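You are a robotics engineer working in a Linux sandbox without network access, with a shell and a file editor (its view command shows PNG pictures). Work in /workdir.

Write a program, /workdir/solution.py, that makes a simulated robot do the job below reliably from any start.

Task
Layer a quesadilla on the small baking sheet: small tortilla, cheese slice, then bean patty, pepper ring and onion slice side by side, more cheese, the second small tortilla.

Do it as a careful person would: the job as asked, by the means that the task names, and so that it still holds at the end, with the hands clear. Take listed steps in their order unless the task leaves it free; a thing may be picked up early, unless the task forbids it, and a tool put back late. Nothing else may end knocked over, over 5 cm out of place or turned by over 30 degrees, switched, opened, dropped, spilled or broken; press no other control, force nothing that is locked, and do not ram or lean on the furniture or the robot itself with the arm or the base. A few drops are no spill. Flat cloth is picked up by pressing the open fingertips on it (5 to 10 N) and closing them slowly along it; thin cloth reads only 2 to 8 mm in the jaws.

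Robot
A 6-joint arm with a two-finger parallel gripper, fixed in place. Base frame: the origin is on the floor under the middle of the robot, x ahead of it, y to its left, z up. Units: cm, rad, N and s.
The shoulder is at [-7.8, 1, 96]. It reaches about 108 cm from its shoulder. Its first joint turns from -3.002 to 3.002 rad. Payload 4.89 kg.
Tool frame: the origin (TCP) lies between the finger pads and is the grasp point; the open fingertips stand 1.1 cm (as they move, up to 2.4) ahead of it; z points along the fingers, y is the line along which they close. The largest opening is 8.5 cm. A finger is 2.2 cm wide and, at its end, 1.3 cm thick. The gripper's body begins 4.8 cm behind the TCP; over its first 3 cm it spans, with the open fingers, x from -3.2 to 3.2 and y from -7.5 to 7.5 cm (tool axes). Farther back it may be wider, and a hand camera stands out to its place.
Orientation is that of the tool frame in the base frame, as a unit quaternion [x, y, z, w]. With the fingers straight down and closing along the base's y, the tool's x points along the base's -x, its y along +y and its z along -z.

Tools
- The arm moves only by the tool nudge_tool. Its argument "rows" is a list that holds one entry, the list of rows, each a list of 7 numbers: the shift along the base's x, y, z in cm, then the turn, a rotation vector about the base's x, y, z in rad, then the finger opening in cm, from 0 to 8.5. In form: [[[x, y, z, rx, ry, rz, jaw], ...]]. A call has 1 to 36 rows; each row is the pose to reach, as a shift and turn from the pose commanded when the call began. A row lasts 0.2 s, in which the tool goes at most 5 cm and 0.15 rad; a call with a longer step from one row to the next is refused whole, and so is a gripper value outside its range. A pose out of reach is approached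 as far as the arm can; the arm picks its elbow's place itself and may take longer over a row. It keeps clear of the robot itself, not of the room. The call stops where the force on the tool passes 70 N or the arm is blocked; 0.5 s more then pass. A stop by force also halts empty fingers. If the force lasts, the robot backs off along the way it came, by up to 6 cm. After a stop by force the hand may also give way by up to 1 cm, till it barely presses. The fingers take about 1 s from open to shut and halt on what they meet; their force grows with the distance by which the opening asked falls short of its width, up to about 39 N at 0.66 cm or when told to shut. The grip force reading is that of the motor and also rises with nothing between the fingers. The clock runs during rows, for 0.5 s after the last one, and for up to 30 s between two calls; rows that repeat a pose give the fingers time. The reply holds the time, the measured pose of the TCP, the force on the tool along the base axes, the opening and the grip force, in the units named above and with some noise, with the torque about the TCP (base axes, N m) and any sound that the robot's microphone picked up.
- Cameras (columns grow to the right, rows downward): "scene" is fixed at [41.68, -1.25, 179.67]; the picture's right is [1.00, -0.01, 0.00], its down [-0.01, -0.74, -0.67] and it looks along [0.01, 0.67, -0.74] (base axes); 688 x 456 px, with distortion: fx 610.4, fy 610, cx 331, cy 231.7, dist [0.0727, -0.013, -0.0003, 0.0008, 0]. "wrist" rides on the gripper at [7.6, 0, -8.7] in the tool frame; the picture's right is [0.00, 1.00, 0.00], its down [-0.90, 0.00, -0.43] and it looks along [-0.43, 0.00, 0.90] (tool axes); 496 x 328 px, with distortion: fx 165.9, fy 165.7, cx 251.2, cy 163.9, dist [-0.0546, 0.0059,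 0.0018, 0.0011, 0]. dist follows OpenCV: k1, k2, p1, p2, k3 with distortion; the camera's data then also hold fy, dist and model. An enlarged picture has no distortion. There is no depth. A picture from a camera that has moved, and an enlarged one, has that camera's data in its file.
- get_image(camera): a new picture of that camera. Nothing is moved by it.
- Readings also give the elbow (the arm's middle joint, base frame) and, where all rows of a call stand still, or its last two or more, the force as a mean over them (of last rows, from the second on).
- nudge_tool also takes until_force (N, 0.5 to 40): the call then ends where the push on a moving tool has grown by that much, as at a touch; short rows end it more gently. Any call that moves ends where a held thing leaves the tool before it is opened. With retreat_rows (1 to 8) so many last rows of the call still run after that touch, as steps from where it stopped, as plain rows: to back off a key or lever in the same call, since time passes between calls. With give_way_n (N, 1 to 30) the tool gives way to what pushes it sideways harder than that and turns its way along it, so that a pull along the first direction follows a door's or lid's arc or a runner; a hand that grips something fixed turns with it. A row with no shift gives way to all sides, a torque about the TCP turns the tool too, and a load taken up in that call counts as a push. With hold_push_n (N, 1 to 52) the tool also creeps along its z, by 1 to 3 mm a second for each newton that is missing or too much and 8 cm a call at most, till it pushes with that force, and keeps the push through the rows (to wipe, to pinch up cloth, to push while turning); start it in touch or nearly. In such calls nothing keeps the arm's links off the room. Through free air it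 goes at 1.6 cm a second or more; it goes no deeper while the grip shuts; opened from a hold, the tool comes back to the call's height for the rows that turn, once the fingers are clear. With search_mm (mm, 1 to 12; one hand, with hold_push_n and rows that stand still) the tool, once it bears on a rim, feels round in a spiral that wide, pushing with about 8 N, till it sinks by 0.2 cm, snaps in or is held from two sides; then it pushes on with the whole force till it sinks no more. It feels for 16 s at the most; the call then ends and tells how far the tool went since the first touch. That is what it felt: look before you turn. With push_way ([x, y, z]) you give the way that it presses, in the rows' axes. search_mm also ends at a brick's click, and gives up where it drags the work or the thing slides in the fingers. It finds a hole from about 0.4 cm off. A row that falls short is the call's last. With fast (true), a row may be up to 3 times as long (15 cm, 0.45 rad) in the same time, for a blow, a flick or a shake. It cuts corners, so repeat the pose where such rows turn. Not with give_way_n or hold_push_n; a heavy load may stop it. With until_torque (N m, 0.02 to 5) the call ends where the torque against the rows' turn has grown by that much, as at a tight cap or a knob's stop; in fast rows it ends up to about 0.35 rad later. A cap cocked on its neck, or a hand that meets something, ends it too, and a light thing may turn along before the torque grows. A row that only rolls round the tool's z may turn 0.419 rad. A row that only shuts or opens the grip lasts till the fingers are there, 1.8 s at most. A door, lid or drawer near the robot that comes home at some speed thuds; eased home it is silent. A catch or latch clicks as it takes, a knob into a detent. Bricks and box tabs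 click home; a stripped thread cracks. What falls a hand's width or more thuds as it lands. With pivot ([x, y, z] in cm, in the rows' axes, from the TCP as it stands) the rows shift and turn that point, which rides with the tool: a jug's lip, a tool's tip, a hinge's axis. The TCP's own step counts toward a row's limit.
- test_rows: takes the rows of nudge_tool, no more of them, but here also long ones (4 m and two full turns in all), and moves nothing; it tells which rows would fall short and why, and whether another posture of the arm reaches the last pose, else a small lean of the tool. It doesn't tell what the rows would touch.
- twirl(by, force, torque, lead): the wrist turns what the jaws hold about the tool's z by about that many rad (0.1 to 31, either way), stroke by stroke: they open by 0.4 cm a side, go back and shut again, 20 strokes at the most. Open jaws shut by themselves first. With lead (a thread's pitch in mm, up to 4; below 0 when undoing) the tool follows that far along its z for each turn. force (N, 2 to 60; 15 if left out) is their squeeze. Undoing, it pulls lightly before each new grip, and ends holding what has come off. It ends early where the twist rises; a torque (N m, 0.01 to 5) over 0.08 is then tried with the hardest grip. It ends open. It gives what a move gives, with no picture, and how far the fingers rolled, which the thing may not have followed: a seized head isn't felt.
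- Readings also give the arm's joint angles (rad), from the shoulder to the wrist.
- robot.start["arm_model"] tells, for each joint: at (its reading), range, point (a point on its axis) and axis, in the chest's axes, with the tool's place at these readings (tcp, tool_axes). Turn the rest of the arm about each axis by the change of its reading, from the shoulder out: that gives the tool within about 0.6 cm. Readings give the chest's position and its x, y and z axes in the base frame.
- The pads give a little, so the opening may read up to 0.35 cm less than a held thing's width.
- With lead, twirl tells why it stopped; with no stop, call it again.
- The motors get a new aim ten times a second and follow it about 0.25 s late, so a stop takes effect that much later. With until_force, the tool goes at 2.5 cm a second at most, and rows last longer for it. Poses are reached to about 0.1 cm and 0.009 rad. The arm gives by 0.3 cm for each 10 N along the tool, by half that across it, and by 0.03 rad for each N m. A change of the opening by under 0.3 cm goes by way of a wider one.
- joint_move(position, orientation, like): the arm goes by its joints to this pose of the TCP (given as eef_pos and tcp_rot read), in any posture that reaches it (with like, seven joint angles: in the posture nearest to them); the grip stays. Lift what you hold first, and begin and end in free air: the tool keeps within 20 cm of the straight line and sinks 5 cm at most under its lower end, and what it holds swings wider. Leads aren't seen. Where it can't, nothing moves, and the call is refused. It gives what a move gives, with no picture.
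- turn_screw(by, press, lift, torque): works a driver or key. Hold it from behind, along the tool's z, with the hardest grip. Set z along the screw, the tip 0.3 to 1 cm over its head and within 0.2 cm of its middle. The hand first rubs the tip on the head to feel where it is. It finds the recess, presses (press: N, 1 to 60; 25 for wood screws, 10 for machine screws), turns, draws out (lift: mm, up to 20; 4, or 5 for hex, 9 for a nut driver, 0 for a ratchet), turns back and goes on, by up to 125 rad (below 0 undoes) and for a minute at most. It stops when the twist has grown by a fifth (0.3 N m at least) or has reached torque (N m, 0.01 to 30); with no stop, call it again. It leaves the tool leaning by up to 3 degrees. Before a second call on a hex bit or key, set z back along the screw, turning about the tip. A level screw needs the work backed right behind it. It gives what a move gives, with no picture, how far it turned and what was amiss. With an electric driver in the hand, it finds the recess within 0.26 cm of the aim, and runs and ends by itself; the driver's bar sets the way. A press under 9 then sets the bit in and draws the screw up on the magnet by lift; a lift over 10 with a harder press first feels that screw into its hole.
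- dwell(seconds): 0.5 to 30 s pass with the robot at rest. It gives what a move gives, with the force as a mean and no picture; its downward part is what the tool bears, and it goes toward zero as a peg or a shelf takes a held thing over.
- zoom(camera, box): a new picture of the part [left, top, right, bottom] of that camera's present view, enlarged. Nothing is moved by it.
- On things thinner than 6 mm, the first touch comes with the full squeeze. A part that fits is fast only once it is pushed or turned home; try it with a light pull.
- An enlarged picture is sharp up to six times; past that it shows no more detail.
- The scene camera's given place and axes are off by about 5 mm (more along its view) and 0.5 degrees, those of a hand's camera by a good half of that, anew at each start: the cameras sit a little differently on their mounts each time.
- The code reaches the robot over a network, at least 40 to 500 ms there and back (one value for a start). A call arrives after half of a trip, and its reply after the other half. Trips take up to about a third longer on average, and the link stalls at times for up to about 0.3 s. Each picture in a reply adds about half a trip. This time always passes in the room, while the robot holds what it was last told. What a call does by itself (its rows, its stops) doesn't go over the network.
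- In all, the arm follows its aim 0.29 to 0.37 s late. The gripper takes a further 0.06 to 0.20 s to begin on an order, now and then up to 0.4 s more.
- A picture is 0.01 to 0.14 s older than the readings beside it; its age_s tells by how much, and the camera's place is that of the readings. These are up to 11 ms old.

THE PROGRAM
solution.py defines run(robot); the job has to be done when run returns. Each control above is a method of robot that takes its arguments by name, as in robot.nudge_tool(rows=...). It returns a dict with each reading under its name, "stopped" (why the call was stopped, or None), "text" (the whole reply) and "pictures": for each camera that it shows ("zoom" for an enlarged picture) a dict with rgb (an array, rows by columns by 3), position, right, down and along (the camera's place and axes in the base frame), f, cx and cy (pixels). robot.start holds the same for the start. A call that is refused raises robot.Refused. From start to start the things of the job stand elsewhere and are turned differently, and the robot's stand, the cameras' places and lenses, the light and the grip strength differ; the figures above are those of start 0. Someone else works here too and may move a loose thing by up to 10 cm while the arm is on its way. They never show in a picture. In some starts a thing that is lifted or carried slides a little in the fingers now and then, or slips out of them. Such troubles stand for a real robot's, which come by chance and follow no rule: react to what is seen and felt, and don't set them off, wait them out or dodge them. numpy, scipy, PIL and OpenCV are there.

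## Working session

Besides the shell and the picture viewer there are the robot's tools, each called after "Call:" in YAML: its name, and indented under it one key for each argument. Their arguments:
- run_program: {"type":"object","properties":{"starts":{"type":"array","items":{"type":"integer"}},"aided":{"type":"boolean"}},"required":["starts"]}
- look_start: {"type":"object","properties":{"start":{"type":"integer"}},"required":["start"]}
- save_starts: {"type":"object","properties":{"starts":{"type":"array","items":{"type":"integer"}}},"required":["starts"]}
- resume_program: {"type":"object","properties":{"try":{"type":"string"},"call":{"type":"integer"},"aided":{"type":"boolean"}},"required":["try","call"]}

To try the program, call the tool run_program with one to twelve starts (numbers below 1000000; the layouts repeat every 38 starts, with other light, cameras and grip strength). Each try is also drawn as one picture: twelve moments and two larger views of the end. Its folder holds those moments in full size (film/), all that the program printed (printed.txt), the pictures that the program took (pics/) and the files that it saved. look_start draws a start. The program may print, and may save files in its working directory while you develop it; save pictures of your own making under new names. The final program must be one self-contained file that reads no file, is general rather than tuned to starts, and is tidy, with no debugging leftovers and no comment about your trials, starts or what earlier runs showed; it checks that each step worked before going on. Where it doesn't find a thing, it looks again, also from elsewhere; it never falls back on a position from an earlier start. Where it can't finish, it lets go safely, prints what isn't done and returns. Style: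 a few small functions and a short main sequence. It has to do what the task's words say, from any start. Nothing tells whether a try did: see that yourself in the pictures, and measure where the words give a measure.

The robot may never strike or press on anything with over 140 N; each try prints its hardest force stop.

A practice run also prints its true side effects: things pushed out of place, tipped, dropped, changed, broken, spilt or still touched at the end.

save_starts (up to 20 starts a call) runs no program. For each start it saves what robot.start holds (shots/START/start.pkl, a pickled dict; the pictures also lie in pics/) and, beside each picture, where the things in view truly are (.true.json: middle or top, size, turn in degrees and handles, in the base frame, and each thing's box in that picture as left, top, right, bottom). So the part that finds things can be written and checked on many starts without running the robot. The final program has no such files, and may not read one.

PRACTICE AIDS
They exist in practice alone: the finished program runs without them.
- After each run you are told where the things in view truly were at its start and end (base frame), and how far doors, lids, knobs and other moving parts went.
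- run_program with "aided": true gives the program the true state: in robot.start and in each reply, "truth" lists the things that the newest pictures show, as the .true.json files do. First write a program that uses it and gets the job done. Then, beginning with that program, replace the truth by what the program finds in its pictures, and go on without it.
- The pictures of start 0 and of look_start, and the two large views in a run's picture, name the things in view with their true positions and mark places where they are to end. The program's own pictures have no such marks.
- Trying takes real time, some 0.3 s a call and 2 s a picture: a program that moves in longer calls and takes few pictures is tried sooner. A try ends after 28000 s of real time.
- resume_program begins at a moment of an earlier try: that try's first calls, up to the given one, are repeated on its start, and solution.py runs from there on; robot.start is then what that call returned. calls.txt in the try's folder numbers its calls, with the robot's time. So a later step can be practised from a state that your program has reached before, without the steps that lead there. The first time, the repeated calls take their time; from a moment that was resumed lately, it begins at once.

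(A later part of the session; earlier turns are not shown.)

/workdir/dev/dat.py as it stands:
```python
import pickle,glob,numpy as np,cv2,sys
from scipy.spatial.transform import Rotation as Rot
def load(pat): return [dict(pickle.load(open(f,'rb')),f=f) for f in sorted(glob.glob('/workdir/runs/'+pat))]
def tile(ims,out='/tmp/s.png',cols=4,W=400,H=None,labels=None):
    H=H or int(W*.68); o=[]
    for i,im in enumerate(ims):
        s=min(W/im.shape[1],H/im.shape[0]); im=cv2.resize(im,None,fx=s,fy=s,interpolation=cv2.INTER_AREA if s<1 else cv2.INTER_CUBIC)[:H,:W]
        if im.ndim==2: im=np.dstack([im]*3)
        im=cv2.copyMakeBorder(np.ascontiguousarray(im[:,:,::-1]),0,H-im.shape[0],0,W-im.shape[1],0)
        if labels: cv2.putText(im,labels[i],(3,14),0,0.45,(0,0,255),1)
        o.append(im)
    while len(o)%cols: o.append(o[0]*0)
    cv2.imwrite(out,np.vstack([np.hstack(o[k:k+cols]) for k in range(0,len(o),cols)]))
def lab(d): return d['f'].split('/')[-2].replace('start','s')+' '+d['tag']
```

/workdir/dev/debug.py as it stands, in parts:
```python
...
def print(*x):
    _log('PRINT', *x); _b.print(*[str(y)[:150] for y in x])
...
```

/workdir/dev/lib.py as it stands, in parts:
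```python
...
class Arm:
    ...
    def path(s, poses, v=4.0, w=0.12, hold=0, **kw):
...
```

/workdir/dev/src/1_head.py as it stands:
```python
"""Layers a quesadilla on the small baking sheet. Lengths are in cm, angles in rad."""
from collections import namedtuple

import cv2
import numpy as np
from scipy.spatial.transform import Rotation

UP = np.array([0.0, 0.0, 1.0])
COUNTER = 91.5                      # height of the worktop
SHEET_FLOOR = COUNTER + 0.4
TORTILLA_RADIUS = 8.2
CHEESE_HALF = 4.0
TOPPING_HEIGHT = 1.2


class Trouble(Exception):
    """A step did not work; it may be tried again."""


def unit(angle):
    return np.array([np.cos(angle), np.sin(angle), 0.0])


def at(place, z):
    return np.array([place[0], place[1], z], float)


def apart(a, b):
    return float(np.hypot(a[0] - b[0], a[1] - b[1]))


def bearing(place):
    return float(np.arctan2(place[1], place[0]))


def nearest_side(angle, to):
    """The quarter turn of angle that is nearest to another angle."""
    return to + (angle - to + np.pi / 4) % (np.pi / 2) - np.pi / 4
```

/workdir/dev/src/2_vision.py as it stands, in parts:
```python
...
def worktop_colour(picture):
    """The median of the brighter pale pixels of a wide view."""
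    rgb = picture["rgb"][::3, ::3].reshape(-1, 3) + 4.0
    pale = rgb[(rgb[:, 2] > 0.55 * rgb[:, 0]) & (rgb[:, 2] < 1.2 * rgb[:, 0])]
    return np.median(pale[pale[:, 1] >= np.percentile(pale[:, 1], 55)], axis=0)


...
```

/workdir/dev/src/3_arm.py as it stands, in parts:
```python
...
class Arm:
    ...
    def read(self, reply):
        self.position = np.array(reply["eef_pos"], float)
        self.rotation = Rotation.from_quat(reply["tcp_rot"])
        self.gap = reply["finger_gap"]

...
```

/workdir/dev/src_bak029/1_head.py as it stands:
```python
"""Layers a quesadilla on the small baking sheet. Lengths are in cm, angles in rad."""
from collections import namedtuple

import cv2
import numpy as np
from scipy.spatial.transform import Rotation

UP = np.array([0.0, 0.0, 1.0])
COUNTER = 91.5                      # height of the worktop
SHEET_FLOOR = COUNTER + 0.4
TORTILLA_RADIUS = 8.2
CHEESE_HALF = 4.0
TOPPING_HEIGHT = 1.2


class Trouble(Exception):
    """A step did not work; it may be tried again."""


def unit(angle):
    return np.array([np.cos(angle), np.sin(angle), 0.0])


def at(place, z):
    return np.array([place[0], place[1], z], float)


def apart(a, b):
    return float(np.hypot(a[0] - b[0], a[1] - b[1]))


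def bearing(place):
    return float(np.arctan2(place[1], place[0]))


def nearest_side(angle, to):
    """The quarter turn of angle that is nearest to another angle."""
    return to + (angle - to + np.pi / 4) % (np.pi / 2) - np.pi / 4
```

View /tmp/s.png

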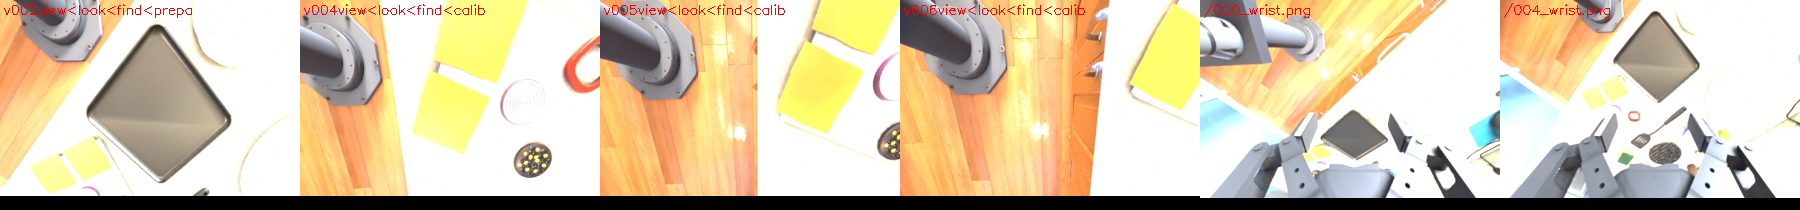

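```bash
cd /workdir/dev; python - <<'E'
import sys,re; sys.path.insert(0,'.')
from dat import *
exec(open('src/1_head.py').read()+open('src/2_vision.py').read())
W={}
for f in sorted(glob.glob('/workdir/shots/*/start.pkl')):
    st=pickle.load(open(f,'rb')); s=f.split('/')[-2]
    W[s]=[(worktop_colour(st['pictures'][c]).round(), round(float((st['pictures'][c]['rgb'].min(2)>250).mean()),2), round(float((st['pictures'][c]['rgb'][...,1]>250).mean()),2)) for c in('wrist','scene')]
for i,c in enumerate(('wrist','scene')):
    print(c,len(W),[(s,W[s][i][1:]) for s in sorted(W,key=lambda s:-W[s][i][2])[:9]])
R={}
for r in sorted(glob.glob('/workdir/runs/0[234]*')):
    f=sorted(glob.glob(r+'/v00[12].pkl'))
    if f:
        d=pickle.load(open(f[-1],'rb'))
        if 'white' in d: R[r.split('start')[1]]=d['white'].round()
print(len(R),[(s,R[s].astype(int).tolist()) for s in sorted(R,key=lambda s:-R[s].sum())[:8]], [(s,R[s].astype(int).tolist()) for s in sorted(R,key=lambda s:R[s].sum())[:3]])
ims=[];L=[]
D=load('040_start78/v0[012]*.pkl')
for d in D[4:14]:
    ims.append(d['pic']['rgb']); L.append(d['f'][-8:-4]+d['tag'][:20])
for s in (76,84):
    d=[d for d in load(f'040_start{s}/v*.pkl') if 'inspect<cheese' in d['tag']][-1]; ims.append(d['pic']['rgb']); L.append(str(s))
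tile(ims,cols=4,W=420,H=290,labels=L)
E
```

```text
wrist 98 [('1001', (0.0, 0.12)), ('30', (0.0, 0.12)), ('1037', (0.0, 0.11)), ('32', (0.01, 0.1)), ('1054', (0.0, 0.09)), ('0', (0.0, 0.08)), ('1014', (0.0, 0.06)), ('11', (0.0, 0.05)), ('1007', (0.0, 0.04))]
scene 98 [('13', (0.12, 0.26)), ('1037', (0.06, 0.16)), ('1042', (0.02, 0.16)), ('1047', (0.01, 0.13)), ('26', (0.0, 0.08)), ('7', (0.0, 0.08)), ('1020', (0.0, 0.07)), ('1036', (0.01, 0.06)), ('1054', (0.01, 0.05))]
61 [('78', [259, 259, 259]), ('47', [259, 258, 226]), ('74', [258, 255, 216]), ('48', [258, 248, 212]), ('43', [250, 244, 213]), ('81', [259, 243, 201]), ('66', [254, 240, 206]), ('77', [253, 237, 204])] [('72', [174, 154, 130]), ('73', [183, 163, 138]), ('230561', [190, 167, 137])]
```

View /tmp/s.png

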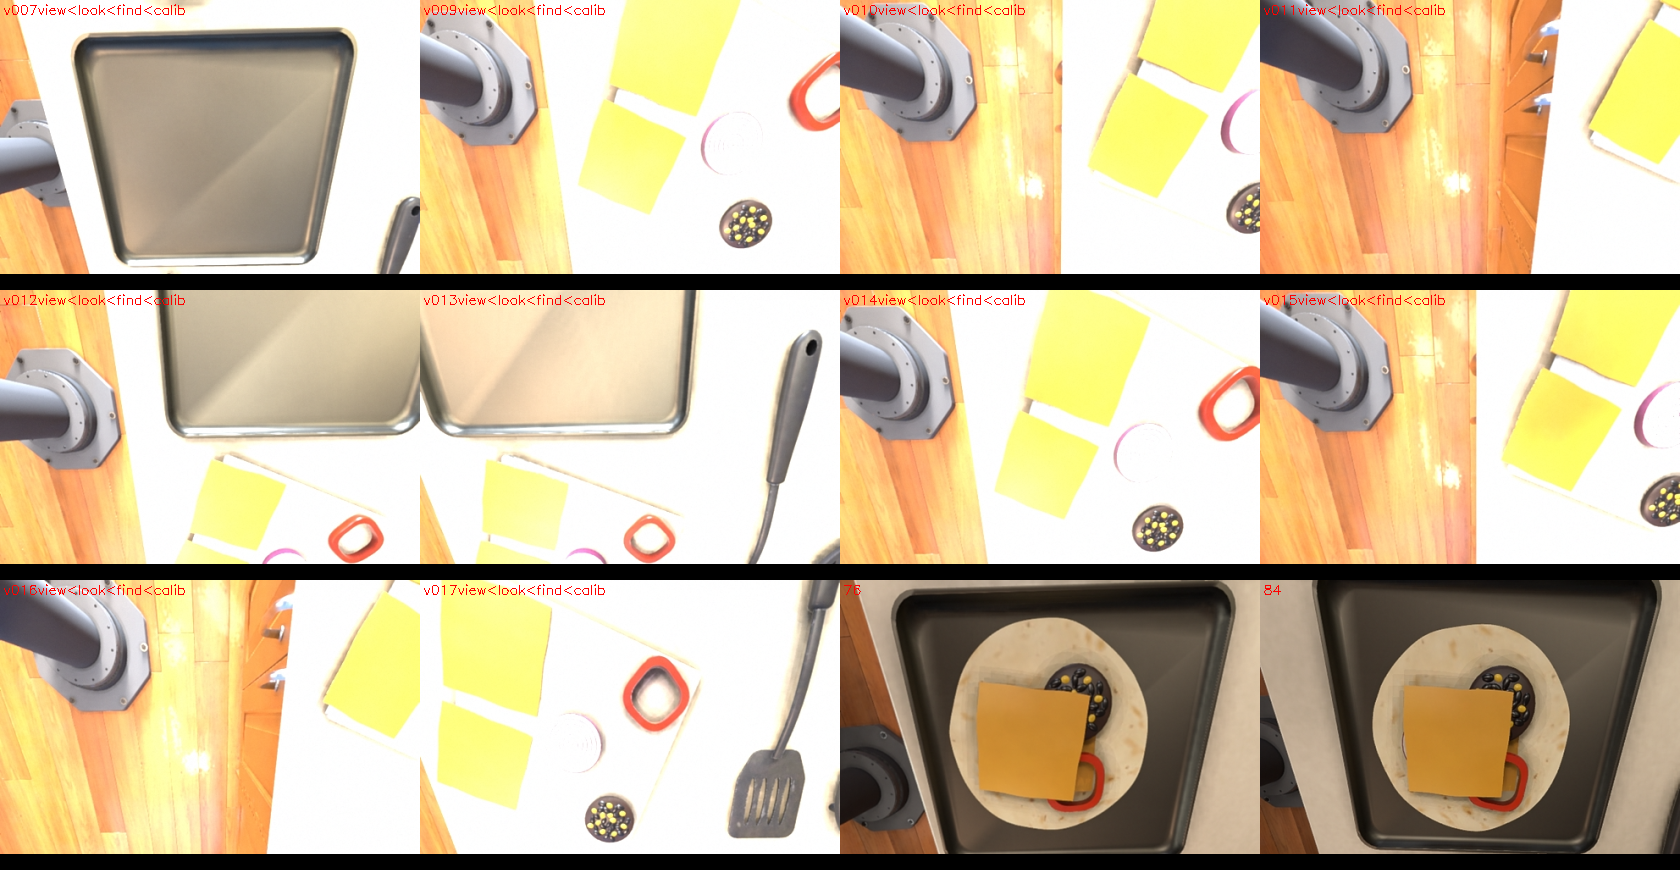

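Call:
save_starts:
  starts: [78,2001,2002,2003,2004,2005,2006,2007,2008,2009,2010,2011,2012,2013,2014,2015,2016,2017,2018,2019]

```text
shots/78: start.pkl, pics/000_scene.true.json, pics/000_wrist.true.json
shots/2001: start.pkl, pics/000_scene.true.json, pics/000_wrist.true.json
shots/2002: start.pkl, pics/000_scene.true.json, pics/000_wrist.true.json
shots/2003: start.pkl, pics/000_scene.true.json, pics/000_wrist.true.json
shots/2004: start.pkl, pics/000_scene.true.json, pics/000_wrist.true.json
shots/2005: start.pkl, pics/000_scene.true.json, pics/000_wrist.true.json
shots/2006: start.pkl, pics/000_scene.true.json, pics/000_wrist.true.json
shots/2007: start.pkl, pics/000_scene.true.json, pics/000_wrist.true.json
shots/2008: start.pkl, pics/000_scene.true.json, pics/000_wrist.true.json
shots/2009: start.pkl, pics/000_scene.true.json, pics/000_wrist.true.json
shots/2010: start.pkl, pics/000_scene.true.json, pics/000_wrist.true.json
shots/2011: start.pkl, pics/000_scene.true.json, pics/000_wrist.true.json
shots/2012: start.pkl, pics/000_scene.true.json, pics/000_wrist.true.json
shots/2013: start.pkl, pics/000_scene.true.json, pics/000_wrist.true.json
shots/2014: start.pkl, pics/000_scene.true.json, pics/000_wrist.true.json
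shots/2015: start.pkl, pics/000_scene.true.json, pics/000_wrist.true.json
shots/2016: start.pkl, pics/000_scene.true.json, pics/000_wrist.true.json
shots/2017: start.pkl, pics/000_scene.true.json, pics/000_wrist.true.json
shots/2018: start.pkl, pics/000_scene.true.json, pics/000_wrist.true.json
shots/2019: start.pkl, pics/000_scene.true.json, pics/000_wrist.true.json
```

Call:
save_starts:
  starts: [2020,2021,2022,2023,2024,2025,2026,2027,2028,2029,2030,2031,2032,2033,2034,2035,2036,2037,2038,2039]

```text
shots/2020: start.pkl, pics/000_scene.true.json, pics/000_wrist.true.json
shots/2021: start.pkl, pics/000_scene.true.json, pics/000_wrist.true.json
shots/2022: start.pkl, pics/000_scene.true.json, pics/000_wrist.true.json
shots/2023: start.pkl, pics/000_scene.true.json, pics/000_wrist.true.json
shots/2024: start.pkl, pics/000_scene.true.json, pics/000_wrist.true.json
shots/2025: start.pkl, pics/000_scene.true.json, pics/000_wrist.true.json
shots/2026: start.pkl, pics/000_scene.true.json, pics/000_wrist.true.json
shots/2027: start.pkl, pics/000_scene.true.json, pics/000_wrist.true.json
shots/2028: start.pkl, pics/000_scene.true.json, pics/000_wrist.true.json
shots/2029: start.pkl, pics/000_scene.true.json, pics/000_wrist.true.json
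shots/2030: start.pkl, pics/000_scene.true.json, pics/000_wrist.true.json
shots/2031: start.pkl, pics/000_scene.true.json, pics/000_wrist.true.json
shots/2032: start.pkl, pics/000_scene.true.json, pics/000_wrist.true.json
shots/2033: start.pkl, pics/000_scene.true.json, pics/000_wrist.true.json
shots/2034: start.pkl, pics/000_scene.true.json, pics/000_wrist.true.json
shots/2035: start.pkl, pics/000_scene.true.json, pics/000_wrist.true.json
shots/2036: start.pkl, pics/000_scene.true.json, pics/000_wrist.true.json
shots/2037: start.pkl, pics/000_scene.true.json, pics/000_wrist.true.json
shots/2038: start.pkl, pics/000_scene.true.json, pics/000_wrist.true.json
shots/2039: start.pkl, pics/000_scene.true.json, pics/000_wrist.true.json
```

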